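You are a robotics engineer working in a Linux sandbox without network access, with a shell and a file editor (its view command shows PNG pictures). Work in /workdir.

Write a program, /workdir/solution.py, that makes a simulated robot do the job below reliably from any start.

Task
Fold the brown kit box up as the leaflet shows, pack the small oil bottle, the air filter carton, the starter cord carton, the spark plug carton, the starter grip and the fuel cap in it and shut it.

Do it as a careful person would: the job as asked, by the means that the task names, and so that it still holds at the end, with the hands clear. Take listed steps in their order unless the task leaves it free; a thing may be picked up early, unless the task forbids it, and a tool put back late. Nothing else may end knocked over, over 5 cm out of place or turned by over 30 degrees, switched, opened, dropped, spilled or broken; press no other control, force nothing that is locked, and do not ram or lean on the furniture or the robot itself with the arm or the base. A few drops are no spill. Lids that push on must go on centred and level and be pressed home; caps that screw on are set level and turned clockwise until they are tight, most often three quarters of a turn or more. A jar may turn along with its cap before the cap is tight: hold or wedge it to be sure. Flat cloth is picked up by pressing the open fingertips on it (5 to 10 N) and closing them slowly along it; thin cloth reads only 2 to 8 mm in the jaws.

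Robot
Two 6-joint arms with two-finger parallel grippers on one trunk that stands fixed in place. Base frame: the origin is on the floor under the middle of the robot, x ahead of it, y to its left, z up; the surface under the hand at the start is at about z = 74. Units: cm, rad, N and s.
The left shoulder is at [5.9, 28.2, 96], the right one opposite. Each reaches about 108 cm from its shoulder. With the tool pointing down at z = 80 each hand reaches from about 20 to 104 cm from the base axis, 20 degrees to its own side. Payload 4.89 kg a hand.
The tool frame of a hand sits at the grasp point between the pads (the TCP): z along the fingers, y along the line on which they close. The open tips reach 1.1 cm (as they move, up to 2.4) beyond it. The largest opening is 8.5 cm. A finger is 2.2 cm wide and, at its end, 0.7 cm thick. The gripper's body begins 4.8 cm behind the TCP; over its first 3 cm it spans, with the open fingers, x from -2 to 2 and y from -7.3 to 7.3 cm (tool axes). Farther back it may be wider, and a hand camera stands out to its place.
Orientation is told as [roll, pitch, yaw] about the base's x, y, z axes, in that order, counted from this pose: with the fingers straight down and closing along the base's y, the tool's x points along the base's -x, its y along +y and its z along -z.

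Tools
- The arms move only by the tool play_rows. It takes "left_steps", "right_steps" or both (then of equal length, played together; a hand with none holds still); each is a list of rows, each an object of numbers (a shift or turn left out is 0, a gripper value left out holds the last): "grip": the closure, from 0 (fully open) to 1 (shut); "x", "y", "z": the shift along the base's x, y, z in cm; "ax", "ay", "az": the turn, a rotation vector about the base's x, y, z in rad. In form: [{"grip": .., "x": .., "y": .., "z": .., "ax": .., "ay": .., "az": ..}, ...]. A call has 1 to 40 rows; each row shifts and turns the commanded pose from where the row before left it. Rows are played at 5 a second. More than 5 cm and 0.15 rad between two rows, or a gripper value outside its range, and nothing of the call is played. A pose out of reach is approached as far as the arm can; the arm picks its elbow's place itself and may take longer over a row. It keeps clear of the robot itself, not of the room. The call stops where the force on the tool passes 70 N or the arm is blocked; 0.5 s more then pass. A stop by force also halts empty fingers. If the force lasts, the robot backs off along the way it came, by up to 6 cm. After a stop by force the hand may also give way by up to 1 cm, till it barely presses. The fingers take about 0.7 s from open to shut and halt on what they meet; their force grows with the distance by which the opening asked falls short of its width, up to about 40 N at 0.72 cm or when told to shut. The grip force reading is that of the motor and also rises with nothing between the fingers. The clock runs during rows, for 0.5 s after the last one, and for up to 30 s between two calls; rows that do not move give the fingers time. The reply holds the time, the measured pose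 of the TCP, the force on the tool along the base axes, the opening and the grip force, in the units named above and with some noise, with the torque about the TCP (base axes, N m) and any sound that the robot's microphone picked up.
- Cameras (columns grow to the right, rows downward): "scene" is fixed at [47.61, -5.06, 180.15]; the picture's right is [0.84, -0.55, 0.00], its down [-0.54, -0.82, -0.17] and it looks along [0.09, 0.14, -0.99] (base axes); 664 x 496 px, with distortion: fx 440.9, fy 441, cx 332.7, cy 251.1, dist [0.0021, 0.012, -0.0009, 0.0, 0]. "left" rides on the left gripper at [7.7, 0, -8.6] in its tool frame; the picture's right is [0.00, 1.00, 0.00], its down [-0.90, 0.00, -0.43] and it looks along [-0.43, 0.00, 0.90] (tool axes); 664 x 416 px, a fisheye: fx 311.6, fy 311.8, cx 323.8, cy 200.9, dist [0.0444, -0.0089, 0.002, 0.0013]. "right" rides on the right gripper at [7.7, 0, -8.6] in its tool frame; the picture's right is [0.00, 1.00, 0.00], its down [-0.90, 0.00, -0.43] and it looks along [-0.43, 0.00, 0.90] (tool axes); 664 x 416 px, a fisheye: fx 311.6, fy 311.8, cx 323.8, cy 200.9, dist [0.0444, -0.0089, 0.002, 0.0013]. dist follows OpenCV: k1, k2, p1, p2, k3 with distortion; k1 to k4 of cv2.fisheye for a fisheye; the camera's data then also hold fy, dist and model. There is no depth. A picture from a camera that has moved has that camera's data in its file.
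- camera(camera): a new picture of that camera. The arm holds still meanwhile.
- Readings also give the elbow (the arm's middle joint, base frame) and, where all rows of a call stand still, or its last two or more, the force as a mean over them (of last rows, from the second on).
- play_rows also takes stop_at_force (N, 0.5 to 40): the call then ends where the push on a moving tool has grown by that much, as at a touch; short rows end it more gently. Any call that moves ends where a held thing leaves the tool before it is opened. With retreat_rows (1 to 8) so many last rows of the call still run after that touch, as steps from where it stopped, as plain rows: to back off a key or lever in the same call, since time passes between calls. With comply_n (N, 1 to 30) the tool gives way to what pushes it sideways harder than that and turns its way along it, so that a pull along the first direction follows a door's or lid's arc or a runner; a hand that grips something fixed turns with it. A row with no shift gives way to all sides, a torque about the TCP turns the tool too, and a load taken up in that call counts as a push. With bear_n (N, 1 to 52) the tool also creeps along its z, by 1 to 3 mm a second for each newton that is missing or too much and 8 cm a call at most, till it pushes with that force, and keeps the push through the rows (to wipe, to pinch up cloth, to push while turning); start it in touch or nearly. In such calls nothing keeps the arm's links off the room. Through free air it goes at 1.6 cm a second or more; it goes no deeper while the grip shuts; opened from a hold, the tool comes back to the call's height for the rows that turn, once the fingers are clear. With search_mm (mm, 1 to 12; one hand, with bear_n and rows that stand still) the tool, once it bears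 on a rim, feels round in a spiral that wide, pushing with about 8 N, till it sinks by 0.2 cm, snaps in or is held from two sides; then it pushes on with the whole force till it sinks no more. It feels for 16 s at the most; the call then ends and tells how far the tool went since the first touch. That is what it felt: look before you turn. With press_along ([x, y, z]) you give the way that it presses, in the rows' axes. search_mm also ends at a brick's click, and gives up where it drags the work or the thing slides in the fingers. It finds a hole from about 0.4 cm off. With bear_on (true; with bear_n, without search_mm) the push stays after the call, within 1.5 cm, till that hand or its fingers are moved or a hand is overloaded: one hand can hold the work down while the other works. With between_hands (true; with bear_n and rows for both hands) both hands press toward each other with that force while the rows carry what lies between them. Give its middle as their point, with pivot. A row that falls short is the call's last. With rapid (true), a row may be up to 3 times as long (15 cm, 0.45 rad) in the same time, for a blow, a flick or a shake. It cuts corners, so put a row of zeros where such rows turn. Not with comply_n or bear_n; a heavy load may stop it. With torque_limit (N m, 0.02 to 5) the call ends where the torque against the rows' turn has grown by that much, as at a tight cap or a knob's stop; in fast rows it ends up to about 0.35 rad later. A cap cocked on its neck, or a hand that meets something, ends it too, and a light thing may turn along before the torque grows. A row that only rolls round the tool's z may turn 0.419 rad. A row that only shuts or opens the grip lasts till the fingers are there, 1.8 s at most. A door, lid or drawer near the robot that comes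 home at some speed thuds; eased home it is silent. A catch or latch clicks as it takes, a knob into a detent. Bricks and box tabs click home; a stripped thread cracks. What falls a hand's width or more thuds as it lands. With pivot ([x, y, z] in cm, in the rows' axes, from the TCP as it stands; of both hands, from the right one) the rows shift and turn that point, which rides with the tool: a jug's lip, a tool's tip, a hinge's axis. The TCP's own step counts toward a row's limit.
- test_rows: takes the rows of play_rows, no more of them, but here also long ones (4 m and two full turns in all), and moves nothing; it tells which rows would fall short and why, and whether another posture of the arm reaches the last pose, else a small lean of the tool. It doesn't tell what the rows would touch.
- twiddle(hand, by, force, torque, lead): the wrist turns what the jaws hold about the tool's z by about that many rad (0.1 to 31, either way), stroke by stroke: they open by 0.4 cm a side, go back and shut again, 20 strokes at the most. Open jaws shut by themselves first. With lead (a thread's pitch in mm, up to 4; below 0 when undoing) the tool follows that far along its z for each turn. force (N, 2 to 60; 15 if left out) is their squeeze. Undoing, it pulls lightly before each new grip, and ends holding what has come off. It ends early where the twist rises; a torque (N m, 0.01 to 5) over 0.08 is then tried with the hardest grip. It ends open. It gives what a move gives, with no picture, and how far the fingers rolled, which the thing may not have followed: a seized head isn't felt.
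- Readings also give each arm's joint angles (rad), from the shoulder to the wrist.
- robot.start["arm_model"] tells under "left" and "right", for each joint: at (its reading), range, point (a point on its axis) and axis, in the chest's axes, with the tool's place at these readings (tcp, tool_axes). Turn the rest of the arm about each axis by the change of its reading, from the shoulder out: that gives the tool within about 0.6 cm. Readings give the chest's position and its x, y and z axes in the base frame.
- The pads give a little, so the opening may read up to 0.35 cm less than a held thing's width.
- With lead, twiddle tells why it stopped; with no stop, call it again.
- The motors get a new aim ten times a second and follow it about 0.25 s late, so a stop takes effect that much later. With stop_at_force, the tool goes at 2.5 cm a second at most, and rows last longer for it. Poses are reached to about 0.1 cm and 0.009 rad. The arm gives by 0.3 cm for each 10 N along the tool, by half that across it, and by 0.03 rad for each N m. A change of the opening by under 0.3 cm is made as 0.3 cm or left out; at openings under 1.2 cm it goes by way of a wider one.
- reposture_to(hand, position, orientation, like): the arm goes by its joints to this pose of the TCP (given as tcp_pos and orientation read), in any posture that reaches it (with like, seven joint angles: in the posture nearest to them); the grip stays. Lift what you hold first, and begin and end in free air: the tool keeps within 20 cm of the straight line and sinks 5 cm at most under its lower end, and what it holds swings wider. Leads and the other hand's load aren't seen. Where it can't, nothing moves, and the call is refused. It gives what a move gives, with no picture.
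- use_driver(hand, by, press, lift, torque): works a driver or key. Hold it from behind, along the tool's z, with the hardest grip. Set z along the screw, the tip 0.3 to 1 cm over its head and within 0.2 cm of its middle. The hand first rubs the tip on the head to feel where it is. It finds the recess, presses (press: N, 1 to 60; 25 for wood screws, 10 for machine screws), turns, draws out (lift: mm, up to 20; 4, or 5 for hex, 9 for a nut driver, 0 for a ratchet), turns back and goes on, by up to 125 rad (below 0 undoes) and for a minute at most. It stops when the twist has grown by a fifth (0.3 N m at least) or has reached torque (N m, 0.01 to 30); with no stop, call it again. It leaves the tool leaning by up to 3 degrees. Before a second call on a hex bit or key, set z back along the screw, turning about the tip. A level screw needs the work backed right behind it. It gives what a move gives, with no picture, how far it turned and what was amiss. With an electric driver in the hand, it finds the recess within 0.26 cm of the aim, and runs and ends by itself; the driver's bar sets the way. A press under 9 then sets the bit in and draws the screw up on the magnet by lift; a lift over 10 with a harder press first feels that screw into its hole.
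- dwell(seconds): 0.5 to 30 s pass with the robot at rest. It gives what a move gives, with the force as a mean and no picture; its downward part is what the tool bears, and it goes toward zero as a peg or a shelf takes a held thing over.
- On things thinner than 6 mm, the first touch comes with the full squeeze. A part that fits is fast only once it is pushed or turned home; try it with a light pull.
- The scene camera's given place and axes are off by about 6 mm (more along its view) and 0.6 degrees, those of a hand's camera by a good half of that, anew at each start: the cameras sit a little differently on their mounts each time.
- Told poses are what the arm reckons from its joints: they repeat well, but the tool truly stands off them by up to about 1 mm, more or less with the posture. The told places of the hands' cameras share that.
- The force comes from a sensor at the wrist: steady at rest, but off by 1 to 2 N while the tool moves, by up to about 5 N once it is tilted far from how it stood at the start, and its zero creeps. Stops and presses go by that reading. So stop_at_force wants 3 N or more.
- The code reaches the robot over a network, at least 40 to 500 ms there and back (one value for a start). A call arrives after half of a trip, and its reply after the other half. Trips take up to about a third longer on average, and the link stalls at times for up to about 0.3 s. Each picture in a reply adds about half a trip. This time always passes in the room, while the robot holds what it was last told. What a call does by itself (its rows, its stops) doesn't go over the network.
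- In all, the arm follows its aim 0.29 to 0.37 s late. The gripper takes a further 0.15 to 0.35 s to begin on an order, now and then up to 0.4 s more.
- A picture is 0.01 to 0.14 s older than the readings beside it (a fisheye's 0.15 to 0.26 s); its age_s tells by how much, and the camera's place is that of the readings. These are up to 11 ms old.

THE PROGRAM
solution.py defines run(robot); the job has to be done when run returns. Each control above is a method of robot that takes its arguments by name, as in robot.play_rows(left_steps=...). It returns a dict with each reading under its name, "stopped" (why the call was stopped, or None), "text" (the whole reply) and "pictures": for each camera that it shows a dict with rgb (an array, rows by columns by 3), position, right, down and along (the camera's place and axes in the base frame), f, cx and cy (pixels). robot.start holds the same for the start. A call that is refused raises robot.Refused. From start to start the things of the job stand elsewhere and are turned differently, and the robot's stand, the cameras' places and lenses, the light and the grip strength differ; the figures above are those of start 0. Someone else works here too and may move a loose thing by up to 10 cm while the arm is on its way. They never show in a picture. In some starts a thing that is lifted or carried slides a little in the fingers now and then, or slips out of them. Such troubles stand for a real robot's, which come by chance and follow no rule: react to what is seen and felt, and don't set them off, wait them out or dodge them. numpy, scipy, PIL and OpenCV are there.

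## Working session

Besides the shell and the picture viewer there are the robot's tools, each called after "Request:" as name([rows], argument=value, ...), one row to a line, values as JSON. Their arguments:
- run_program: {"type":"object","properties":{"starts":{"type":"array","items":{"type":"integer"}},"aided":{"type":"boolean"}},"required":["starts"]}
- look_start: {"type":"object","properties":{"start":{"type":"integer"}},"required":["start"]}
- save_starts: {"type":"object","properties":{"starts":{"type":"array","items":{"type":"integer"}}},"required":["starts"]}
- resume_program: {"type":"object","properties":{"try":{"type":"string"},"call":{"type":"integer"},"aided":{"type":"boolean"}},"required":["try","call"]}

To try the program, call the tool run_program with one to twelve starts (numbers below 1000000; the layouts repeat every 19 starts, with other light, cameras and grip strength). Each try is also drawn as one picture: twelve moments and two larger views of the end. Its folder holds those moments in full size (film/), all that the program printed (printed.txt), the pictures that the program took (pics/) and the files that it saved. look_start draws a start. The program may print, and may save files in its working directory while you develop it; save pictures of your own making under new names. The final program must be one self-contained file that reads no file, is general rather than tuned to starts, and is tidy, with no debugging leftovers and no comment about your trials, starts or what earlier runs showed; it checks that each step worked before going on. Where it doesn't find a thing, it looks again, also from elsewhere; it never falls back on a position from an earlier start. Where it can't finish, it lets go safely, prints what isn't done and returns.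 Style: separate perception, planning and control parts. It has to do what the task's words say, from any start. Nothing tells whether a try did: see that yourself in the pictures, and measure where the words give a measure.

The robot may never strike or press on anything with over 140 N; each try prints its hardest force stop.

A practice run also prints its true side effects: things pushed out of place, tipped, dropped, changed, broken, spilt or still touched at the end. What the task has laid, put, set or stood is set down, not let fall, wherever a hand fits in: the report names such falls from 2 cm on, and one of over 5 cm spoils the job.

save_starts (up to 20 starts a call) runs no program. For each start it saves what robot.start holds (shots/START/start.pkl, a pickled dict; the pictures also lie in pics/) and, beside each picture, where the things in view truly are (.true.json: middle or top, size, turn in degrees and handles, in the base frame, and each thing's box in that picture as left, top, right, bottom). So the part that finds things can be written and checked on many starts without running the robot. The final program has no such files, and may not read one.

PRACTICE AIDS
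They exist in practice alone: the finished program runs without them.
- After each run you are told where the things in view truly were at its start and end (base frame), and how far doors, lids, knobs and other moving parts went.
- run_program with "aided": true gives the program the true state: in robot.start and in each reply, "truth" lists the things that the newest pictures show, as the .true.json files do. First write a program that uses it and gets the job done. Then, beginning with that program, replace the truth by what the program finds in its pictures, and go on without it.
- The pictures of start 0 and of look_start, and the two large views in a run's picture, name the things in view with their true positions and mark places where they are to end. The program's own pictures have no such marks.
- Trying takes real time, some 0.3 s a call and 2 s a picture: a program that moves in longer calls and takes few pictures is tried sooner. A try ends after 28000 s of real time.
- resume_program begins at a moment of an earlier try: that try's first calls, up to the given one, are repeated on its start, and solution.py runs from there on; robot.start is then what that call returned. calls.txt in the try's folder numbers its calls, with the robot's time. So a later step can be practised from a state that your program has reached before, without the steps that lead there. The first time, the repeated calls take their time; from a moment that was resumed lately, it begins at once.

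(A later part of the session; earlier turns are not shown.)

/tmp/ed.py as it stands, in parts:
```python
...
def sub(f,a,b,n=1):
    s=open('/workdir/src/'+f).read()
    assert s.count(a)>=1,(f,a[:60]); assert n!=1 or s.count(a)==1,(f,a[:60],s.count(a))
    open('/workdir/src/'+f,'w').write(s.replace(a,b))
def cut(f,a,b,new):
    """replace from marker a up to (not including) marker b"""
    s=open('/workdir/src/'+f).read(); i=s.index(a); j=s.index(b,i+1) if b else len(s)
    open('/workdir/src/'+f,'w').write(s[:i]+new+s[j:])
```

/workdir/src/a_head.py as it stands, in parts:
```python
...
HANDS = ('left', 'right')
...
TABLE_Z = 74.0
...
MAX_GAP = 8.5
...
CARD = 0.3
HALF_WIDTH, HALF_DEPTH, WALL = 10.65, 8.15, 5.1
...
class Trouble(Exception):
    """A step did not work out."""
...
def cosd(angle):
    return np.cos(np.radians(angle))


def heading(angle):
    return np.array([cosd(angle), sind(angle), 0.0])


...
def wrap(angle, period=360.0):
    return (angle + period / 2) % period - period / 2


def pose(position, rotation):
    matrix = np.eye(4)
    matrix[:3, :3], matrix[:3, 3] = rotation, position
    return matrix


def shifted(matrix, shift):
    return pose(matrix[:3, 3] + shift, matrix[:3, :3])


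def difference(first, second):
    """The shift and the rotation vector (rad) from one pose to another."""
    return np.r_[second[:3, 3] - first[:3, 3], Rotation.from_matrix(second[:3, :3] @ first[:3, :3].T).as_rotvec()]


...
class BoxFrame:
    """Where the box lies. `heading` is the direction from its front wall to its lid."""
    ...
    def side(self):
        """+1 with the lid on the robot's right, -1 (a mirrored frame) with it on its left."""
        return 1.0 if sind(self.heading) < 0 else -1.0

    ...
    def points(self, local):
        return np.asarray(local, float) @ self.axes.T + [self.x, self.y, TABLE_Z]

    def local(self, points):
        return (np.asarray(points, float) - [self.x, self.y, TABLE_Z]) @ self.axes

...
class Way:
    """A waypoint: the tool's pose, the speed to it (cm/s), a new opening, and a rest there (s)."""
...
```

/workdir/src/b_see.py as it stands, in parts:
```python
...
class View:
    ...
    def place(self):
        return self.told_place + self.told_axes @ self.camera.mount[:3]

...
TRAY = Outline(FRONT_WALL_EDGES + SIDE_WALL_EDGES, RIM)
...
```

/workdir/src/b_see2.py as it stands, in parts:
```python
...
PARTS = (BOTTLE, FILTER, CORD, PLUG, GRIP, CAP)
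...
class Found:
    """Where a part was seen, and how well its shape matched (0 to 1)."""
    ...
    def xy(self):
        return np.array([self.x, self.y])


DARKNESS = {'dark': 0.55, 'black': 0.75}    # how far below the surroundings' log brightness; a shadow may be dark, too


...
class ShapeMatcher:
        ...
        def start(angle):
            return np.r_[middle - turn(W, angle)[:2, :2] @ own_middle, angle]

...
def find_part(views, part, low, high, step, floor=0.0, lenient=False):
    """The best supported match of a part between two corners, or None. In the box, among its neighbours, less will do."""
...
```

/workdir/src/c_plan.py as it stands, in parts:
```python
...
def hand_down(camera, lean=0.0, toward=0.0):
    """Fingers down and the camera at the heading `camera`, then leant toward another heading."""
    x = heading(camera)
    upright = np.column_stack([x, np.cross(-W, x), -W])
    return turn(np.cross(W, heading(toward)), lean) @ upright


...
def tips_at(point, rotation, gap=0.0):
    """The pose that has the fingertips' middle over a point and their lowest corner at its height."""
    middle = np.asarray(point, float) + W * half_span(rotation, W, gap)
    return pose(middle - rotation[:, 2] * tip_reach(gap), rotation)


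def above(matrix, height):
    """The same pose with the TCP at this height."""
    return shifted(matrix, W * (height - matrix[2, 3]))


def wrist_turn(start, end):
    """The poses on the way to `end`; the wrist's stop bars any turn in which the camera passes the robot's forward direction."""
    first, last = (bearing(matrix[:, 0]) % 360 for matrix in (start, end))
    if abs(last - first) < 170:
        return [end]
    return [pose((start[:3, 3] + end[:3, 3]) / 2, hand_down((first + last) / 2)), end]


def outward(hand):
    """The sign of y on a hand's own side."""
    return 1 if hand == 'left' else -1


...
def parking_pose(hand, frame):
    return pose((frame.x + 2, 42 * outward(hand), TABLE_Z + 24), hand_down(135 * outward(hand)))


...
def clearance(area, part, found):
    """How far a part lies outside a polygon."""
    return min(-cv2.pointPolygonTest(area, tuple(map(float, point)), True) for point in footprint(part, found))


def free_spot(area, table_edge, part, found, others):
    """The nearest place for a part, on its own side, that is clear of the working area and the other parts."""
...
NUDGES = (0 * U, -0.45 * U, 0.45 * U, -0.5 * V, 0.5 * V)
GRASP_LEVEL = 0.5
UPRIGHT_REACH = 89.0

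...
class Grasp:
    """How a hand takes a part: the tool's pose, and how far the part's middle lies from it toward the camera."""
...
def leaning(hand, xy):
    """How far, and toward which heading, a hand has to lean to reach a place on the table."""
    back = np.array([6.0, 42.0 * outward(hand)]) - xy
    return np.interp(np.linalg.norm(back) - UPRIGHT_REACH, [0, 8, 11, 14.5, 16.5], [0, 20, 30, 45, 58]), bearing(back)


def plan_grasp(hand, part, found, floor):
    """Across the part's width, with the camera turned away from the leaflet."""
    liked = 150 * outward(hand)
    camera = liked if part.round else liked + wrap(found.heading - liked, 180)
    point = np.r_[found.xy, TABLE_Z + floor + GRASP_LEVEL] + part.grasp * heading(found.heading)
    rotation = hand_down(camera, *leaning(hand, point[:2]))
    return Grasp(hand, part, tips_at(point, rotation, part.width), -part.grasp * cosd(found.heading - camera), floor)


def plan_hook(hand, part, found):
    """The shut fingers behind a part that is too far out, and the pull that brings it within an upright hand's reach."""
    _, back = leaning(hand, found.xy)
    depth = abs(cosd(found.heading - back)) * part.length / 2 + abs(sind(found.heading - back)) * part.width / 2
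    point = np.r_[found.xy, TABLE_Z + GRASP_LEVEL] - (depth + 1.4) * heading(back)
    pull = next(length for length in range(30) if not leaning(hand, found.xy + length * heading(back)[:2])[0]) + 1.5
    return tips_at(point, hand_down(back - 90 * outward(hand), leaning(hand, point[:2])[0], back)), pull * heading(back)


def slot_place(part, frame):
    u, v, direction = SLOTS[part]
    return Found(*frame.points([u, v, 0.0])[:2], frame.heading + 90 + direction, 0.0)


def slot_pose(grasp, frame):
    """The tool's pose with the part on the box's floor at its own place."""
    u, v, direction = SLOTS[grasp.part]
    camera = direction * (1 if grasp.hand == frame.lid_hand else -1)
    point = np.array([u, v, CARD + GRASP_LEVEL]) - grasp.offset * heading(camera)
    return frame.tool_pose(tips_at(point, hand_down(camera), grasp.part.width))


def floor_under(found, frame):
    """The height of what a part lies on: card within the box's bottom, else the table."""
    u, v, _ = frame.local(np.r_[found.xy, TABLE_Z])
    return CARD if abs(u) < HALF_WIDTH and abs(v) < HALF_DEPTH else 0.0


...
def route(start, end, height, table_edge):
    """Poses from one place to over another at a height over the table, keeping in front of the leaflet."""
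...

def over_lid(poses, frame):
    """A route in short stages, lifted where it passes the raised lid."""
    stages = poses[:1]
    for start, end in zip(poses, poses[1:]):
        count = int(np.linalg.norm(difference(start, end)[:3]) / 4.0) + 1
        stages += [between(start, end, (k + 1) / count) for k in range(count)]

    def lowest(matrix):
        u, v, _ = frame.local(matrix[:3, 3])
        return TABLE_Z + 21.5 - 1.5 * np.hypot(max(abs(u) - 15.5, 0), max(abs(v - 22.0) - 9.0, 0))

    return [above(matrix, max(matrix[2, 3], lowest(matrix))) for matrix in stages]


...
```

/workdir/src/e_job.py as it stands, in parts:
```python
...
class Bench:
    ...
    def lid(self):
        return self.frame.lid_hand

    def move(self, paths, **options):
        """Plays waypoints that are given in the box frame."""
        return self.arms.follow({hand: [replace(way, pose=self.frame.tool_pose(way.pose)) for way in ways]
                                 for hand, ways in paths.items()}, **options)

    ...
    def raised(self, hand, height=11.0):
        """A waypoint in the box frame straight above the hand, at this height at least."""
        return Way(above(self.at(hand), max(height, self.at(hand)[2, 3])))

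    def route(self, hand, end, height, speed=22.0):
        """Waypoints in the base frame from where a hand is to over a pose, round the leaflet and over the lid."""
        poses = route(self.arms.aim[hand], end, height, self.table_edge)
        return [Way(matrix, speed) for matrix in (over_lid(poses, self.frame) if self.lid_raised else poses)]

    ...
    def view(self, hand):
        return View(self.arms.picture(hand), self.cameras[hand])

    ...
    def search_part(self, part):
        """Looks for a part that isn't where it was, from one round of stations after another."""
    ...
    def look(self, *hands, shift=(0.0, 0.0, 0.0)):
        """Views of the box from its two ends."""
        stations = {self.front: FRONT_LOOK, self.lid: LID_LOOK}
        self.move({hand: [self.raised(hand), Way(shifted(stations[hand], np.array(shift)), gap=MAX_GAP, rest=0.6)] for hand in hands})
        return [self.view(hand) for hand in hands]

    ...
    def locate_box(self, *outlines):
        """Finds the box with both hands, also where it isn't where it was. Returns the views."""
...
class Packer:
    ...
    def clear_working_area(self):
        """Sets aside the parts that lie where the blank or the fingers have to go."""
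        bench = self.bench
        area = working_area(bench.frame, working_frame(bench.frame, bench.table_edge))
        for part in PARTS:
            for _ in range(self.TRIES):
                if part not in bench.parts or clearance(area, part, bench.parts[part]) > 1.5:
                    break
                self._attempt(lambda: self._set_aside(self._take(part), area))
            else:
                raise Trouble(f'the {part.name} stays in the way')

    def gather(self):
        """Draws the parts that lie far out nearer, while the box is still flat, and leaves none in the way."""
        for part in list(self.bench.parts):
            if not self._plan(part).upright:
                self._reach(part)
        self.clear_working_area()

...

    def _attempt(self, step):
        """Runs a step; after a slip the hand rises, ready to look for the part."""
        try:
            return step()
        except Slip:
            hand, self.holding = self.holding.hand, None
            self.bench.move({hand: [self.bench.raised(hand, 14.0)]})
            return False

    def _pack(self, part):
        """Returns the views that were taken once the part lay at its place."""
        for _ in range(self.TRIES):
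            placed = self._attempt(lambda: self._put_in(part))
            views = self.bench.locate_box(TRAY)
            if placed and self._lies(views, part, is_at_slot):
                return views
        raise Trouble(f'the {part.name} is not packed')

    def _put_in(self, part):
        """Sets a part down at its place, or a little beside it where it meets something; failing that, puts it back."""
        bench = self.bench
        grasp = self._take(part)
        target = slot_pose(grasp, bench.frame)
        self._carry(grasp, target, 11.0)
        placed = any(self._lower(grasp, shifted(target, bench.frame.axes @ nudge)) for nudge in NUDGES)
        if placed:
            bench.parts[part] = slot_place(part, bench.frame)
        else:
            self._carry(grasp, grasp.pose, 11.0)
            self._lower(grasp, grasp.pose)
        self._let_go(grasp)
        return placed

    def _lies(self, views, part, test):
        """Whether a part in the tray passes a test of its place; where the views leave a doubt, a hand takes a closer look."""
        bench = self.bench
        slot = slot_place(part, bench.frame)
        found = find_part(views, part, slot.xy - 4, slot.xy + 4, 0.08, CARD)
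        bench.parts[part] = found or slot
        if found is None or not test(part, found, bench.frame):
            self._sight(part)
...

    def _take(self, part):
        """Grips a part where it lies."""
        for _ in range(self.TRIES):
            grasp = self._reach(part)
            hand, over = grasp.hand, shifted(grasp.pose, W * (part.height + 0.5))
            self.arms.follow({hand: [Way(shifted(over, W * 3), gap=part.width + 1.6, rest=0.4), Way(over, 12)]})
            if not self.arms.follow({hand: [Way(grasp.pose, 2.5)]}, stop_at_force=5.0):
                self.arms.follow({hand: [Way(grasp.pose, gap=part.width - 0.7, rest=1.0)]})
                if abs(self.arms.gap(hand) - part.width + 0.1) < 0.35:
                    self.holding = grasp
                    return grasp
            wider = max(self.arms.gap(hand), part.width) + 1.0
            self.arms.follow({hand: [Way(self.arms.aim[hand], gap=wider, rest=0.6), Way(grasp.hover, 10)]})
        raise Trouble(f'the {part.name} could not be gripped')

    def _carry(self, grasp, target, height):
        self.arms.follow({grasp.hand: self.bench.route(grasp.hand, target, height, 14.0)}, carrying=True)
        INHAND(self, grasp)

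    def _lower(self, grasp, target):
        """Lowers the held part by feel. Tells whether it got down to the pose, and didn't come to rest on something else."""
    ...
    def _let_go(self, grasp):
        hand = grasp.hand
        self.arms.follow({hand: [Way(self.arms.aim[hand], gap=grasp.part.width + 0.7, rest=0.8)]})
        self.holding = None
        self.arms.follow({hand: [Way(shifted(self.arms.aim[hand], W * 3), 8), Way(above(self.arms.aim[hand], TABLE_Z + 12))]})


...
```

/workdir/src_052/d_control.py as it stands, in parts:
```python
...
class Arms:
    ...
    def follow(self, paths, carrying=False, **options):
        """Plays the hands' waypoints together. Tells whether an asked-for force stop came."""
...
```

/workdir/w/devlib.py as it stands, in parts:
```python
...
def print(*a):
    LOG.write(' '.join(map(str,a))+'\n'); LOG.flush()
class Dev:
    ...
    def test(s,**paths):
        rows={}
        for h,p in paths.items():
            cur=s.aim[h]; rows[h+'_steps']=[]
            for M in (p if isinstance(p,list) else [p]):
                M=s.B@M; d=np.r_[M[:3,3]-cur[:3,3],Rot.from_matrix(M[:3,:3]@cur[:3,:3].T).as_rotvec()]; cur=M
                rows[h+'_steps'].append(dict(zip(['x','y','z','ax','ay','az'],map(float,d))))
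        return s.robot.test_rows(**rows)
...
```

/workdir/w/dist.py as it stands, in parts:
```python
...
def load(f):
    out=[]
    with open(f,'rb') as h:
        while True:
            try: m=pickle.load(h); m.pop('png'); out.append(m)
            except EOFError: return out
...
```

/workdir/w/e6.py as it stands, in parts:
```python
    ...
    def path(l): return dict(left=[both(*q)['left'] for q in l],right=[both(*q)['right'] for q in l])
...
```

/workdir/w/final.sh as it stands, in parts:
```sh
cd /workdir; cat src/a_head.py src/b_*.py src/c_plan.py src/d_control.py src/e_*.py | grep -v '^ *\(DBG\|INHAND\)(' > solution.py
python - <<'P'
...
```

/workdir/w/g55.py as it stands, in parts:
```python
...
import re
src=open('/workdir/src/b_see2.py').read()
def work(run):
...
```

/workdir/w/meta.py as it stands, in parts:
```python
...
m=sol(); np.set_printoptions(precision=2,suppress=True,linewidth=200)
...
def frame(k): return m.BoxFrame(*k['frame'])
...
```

View /workdir/w/r.png

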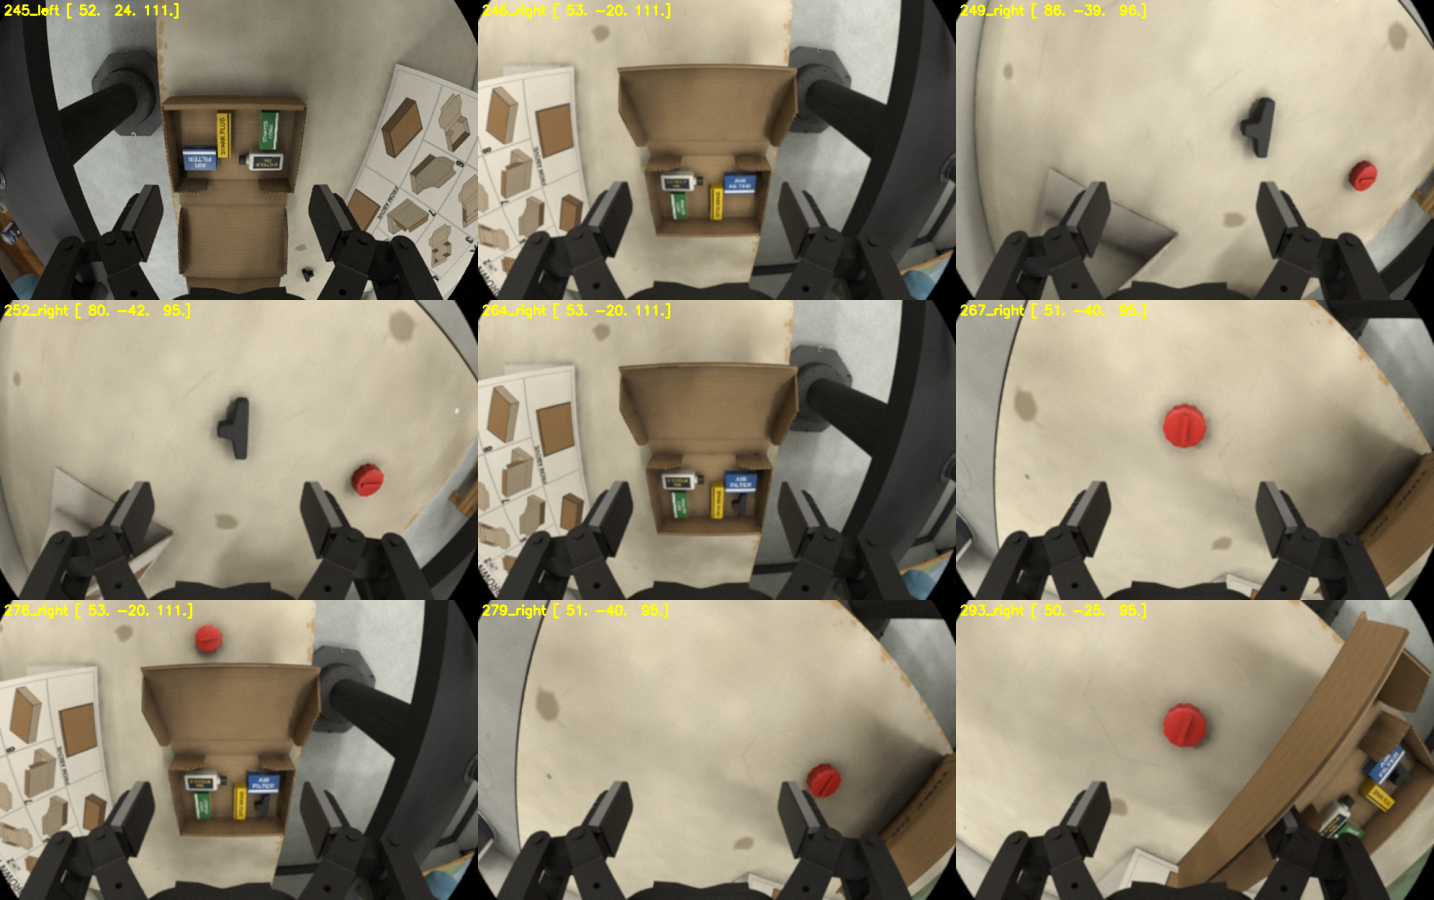

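```bash
cd /workdir; cp -r src src_055; sed -n '/def balls/,/^def clear/p' w/kin.py; python - <<'E'
import sys; sys.path.insert(0,'/workdir/w')
from ed import *
cut('c_plan.py','def plan_grasp(','def plan_hook','''def plan_grasp(part, found, frame):
    """With the nearer hand, across the part's width, the camera turned away from the leaflet."""
    hand, floor = 'left' if found.y > frame.y else 'right', floor_under(found, frame)
    liked = 150 * outward(hand)
    camera = liked if part.round else liked + wrap(found.heading - liked, 180)
    point = np.r_[found.xy, TABLE_Z + floor + GRASP_LEVEL] + part.grasp * heading(found.heading)
    rotation = hand_down(camera, *leaning(hand, point[:2]))
    return Grasp(hand, part, tips_at(point, rotation, part.width), -part.grasp * cosd(found.heading - camera), floor)


def meets_box(matrix, gap, frame):
    """Whether a hand that comes down to a pose beside the open box would touch its walls or its raised lid."""
    hull = np.array([(x * side, y * end, z) for side in (1, -1) for end in (1, -1)
                     for x, y, z in ((1.1, gap / 2 + 0.7, 2.0), (1.1, gap / 2 + 2.2, -2.0), (2.0, 7.3, -4.8), (4.0, 2.5, -6.5))]
                    + [(10.0, 2.5, -6.5), (10.0, -2.5, -6.5)])
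    u, v, w = frame.local(hull @ matrix[:3, :3].T + matrix[:3, 3]).T
    return bool(np.any((abs(u) < 11.3) & (v > -9.0) & (v < 26.5) & (w < np.maximum(5.8, 0.7 * v - 0.6))))


def plan_drag(part, found, frame):
    """A hand with its shut fingers on a part that the box hems in, leant clear of the box, and the pull that frees the part."""
    def is_free(pull):
        return not meets_box(plan_grasp(part, found.moved(pull), frame).pose, part.width + GRASP_PLAY, frame)

    length, hand = next((length, hand) for length in range(60) for hand in HANDS if is_free(length * outward(hand) * V))
    way, top = outward(hand) * V, np.r_[found.xy, TABLE_Z + part.height]
    leant = [tips_at(top, hand_down(angle * outward(hand), 40, angle * outward(hand))) for angle in (90, 75, 60, 45)]
    clear = (matrix for matrix in leant if not any(meets_box(shifted(matrix, step * way), 0.0, frame) for step in range(length)))
    return hand, next(clear, leant[0]), (length + 3.0) * way


''')
sub('c_plan.py','GRASP_LEVEL = 0.5\n','GRASP_LEVEL, GRASP_PLAY = 0.5, 1.6\n')
sub('b_see2.py','''        return np.array([self.x, self.y])
''','''        return np.array([self.x, self.y])

    def moved(self, shift):
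        return Found(self.x + shift[0], self.y + shift[1], self.heading, 0.0)
''')
sub('c_plan.py','''def over_lid(poses''','''def route_to_tray(start, end, frame, table_edge):
    """Poses from a part's place to over the tray. They stay over the table and pass the raised lid on its far side."""
    u, v, _ = frame.local(start[:3, 3])
    if v < HALF_DEPTH:
        return route(start, end, 11.0, table_edge)
    lane, height = -17.5, 12.5
    leave = pose(frame.points([lane, v if u < lane else min(v, 35.0), height]), start[:3, :3])
    arrive = pose(frame.points([lane, HALF_DEPTH, height]), end[:3, :3])
    return [above(start, TABLE_Z + height), leave, *wrist_turn(leave, arrive), above(end, TABLE_Z + height)]


def over_lid(poses''')
cut('e_job.py','    def _attempt(self, step):','    def _take(self, part):','''    def _attempt(self, step):
        """Runs a step; after a slip the hand rises, and the part has to be looked for."""
        try:
            step()
        except Slip:
            grasp, self.holding = self.holding, None
            del self.bench.parts[grasp.part]
            self.bench.move({grasp.hand: [self.bench.raised(grasp.hand, 22.0)]})

    def _pack(self, part):
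        """Returns the views that were taken once the part lay at its place."""
        for _ in range(self.TRIES):
            self._attempt(lambda: self._put_in(part))
            views = self.bench.locate_box(TRAY)
            if self._lies(views, part, is_at_slot):
                return views
        raise Trouble(f'the {part.name} is not packed')

    def _put_in(self, part):
        """Sets a part down at its place, or a little beside it where it meets something; failing that, puts it back."""
        bench = self.bench
        grasp = self._take(part)
        target = slot_pose(grasp, bench.frame)
        poses = route_to_tray(grasp.pose, target, bench.frame, bench.table_edge)
        self._carry(grasp, poses)
        if any(self._lower(grasp, shifted(target, bench.frame.axes @ nudge)) for nudge in NUDGES):
            bench.parts[part] = slot_place(part, bench.frame)
        else:
            self._carry(grasp, poses[::-1])
            self._lower(grasp, grasp.pose)
        self._let_go(grasp)

    def _lies(self, views, part, test):
        """Whether a part passes a test of its place in the tray; where the views leave a doubt, a hand takes a closer look."""
        bench = self.bench
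        slot = slot_place(part, bench.frame)
        found = find_part(views, part, slot.xy - 4, slot.xy + 4, 0.08, CARD)
        if found is not None:
            bench.parts[part] = found
        if found is None or not test(part, found, bench.frame):
            self._sight(part)
        return test(part, bench.parts[part], bench.frame)

    def _set_aside(self, part, area):
        bench = self.bench
        grasp, found = self._take(part), bench.parts[part]
        spot = free_spot(area, bench.table_edge, part, found, [other for other in bench.parts.values() if other is not found])
        target = shifted(grasp.pose, np.r_[spot.xy - found.xy, -grasp.floor])
        self._carry(grasp, route(grasp.pose, target, 7.0, bench.table_edge))
        self._lower(grasp, target)
        self._let_go(grasp)
        bench.parts[part] = spot

    def _go_over(self, hand, matrix, gap):
        """Parks the other hand and brings this one to a pose from above."""
        bench, other = self.bench, next(other for other in HANDS if other != hand)
        self.arms.follow({other: bench.route(other, parking_pose(other, bench.frame), 24.0)})
        ways = bench.route(hand, matrix, 14.0)
        self.arms.follow({hand: [replace(ways[0], gap=gap)] + ways[1:] + [Way(matrix, rest=0.6)]})

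    def _plan(self, part):
        return plan_grasp(part, self.bench.parts[part], self.bench.frame)

    def _is_hemmed_in(self, grasp):
        return self.bench.lid_raised and not grasp.floor and meets_box(grasp.pose, grasp.part.width + GRASP_PLAY, self.bench.frame)

    def _sight(self, part):
        """Looks at a part from right above it until it lies as it was expected to. Returns its grasp."""
        bench = self.bench
        for _ in range(2 * self.TRIES):
            searched = part not in bench.parts
            if searched:
                bench.search_part(part)
            expected, grasp = bench.parts[part], self._plan(part)
            if self._is_hemmed_in(grasp):
                self._drag_out(part)
                continue
            self._go_over(grasp.hand, grasp.hover, MAX_GAP)
            found = find_part([bench.view(grasp.hand)], part, expected.xy - 12, expected.xy + 12, 0.08, grasp.floor, searched)
            if found is None:
                del bench.parts[part]
                continue
            bench.parts[part] = found
            better = self._plan(part)
            step = difference(grasp.pose, better.pose)
            as_expected = better.hand == grasp.hand and np.linalg.norm(step[:3]) < 2.0 and np.linalg.norm(step[3:]) < 0.4
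            if as_expected and not self._is_hemmed_in(better):
                return better
        raise Trouble(f'the {part.name} could not be made out')

    def _drag_out(self, part):
        """Draws a part away from the box under the fingertips, and looks where the part and the box then lie."""
        bench = self.bench
        hand, on_top, pull = plan_drag(part, bench.parts[part], bench.frame)
        over = shifted(on_top, W * 1.3)
        self._go_over(hand, shifted(over, pull), 0.0)
        self.arms.follow({hand: [Way(over, 8, rest=0.4)]})
        if self.arms.follow({hand: [Way(shifted(on_top, -W * 0.9), 1.5)]}, stop_at_force=4.0):
            pressed = shifted(self.arms.aim[hand], -W * 0.15)
            self.arms.follow({hand: [Way(pressed, rest=0.4), Way(shifted(pressed, pull), 4, rest=0.4)]})
        self.arms.follow({hand: [Way(shifted(self.arms.aim[hand], W * 1.5), 5), Way(shifted(over, pull), 8), Way(above(shifted(over, pull), TABLE_Z + 24))]})
        bench.locate_box(TRAY)
        bench.search_part(part)

    def _reach(self, part):
        """Sights a part, and hooks it nearer as long as an upright hand doesn't reach it. Returns its grasp."""
        for _ in range(self.TRIES):
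            grasp = self._sight(part)
            if grasp.upright:
                return grasp
            hand, found = grasp.hand, self.bench.parts[part]
            behind, pull = plan_hook(hand, part, found)
            self.arms.follow({hand: [Way(shifted(behind, W * 8), gap=0.0, rest=0.4), Way(shifted(behind, W * 3), 12)]})
            self.arms.follow({hand: [Way(behind, 2.5)]}, stop_at_force=4.0)
            end = shifted(self.arms.aim[hand], pull)
            self.arms.follow({hand: [Way(end, 5), Way(shifted(end, W * 8), 10)]})
            self.bench.parts[part] = found.moved(pull)
        raise Trouble(f'the {part.name} is out of reach')

''')
sub('e_job.py','gap=part.width + 1.6, rest=0.4)','gap=part.width + GRASP_PLAY, rest=0.4)')
sub('e_job.py','''    def _carry(self, grasp, target, height):
        self.arms.follow({grasp.hand: self.bench.route(grasp.hand, target, height, 14.0)}, carrying=True)
''','''    def _carry(self, grasp, poses):
        self.arms.follow({grasp.hand: [Way(matrix, 14.0) for matrix in poses]}, carrying=True)
''')
sub('e_job.py','''    def route(self, hand, end, height, speed=22.0):''','''    def route(self, hand, end, height):''')
sub('e_job.py','[Way(matrix, speed) for matrix in (over_lid','[Way(matrix) for matrix in (over_lid')
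cut('e_job.py','''        for part in PARTS:
            for _ in range(self.TRIES):
                if part not in bench.parts or clearance''','    def gather','''        for part in list(bench.parts):
            for _ in range(self.TRIES):
                if part not in bench.parts:
                    self._sight(part)
                if clearance(area, part, bench.parts[part]) > 1.5:
                    break
                self._attempt(lambda: self._set_aside(part, area))
            else:
                raise Trouble(f'the {part.name} stays in the way')

''')
E
cat > w/hem.py <<'E'
import sys,glob,pickle
from meta import *
for d in sorted(glob.glob('/workdir/runs/04[56]_*')+glob.glob('/workdir/runs/05[123]_*')):
    try: s=pickle.load(open(d+'/state_pack.pkl','rb'))
    except Exception: continue
    f=m.BoxFrame(*s['frame'])
    for p in m.PARTS:
        fo=m.Found(*s['parts'][p.name]); g=m.plan_grasp(p,fo,f)
        near=[k for k in(0,1,2,3) if any(m.meets_box(m.shifted(g.pose,k*m.heading(a)),p.width+1.6,f) for a in range(0,360,45))]
        if near: print(d[-12:],int(d.split('start')[1])%19,p.name,f.local([fo.x,fo.y,74]),near[0])
E
cd w; python hem.py
```

```text
    def balls(s,gap=8.5):
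        F,P,A=s.fk(s.q); x,y,z=F[:3,:3].T; t=F[:3,3]; B=[]
        def seg(a,b,r,n):
            for k in np.linspace(0,1,n): B.append(np.r_[a+(b-a)*k,r])
        seg(P[2],P[3],4.3,10); seg(P[3],P[4],4.5,4); w=P[4]+A[4]*((P[5]-P[4])@A[4]); d=(w-P[4])/10
        seg(P[4]-d*2.5,w,4.5,4); seg(w-z*2.5,t-z*9,4.3,8)
        hw=5.2+gap*.25
        seg(t-z*6.3-y*(hw-2),t-z*6.3+y*(hw-2),2.0,4); seg(t+x*8.3-z*10,t+x*8.3-z*10,2.6,1)
        for sg in(1,-1): seg(t+sg*y*(gap/2+.5)+z*1,t+sg*y*(gap/2+1.8)-z*4,1.2,4)
        return np.array(B)
def clear(a,b):
/046_start37 18 starter grip [-23.14  27.44   0.  ] 3
/052_start45 7 fuel cap [-16.31  34.52   0.  ] 3
```

```bash
cd /workdir; ls; cat w/final.sh; cat w/mk.sh; wc -l src/*.py
```

```text
final_v1.py
pics
runs
shots
solution.py
src
src_052
src_055
start0
w
cd /workdir; cat src/a_head.py src/b_*.py src/c_plan.py src/d_control.py src/e_*.py | grep -v '^ *\(DBG\|INHAND\)(' > solution.py
python - <<'P'
import ast,collections
s=open('/workdir/solution.py').read(); t=ast.parse(s); used=collections.Counter(); defs=[]
for n in ast.walk(t):
    if isinstance(n,ast.Name):
        if isinstance(n.ctx,ast.Load): used[n.id]+=1
        else: defs.append(n.id)
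    elif isinstance(n,ast.Attribute):
        if isinstance(n.ctx,ast.Load): used[n.attr]+=1
        else: defs.append(n.attr)
    elif isinstance(n,(ast.FunctionDef,ast.ClassDef)): defs.append(n.name)
    elif isinstance(n,ast.alias): defs.append((n.asname or n.name))
print('unused',sorted({d for d in defs if not used[d]}))
for f in ast.walk(t):
    if isinstance(f,ast.FunctionDef):
        L={n.id for n in ast.walk(f) if isinstance(n,ast.Name) and isinstance(n.ctx,ast.Load)}
        S={n.id for n in ast.walk(f) if isinstance(n,ast.Name) and isinstance(n.ctx,ast.Store)}|{a.arg for a in f.args.args}
        if S-L-{'_','self'}: print('local',f.name,S-L-{'_','self'})
print(len(s.splitlines()),'lines, widest',max(map(len,s.splitlines())), sum(len(l)>140 for l in s.splitlines()),'over 140')
P
# sh w/mk.sh "RESUME" "UNTIL"
cd /workdir; cat src/a_head.py src/b_*.py src/c_plan.py src/d_control.py src/e_*.py src/dev.py > solution.py; echo "RESUME=${1:-None}; UNTIL='${2}'" >> solution.py
  139 src/a_head.py
  268 src/b_see.py
  210 src/b_see2.py
  487 src/c_plan.py
  102 src/d_control.py
  107 src/dev.py
  568 src/e_job.py
 1881 total
```

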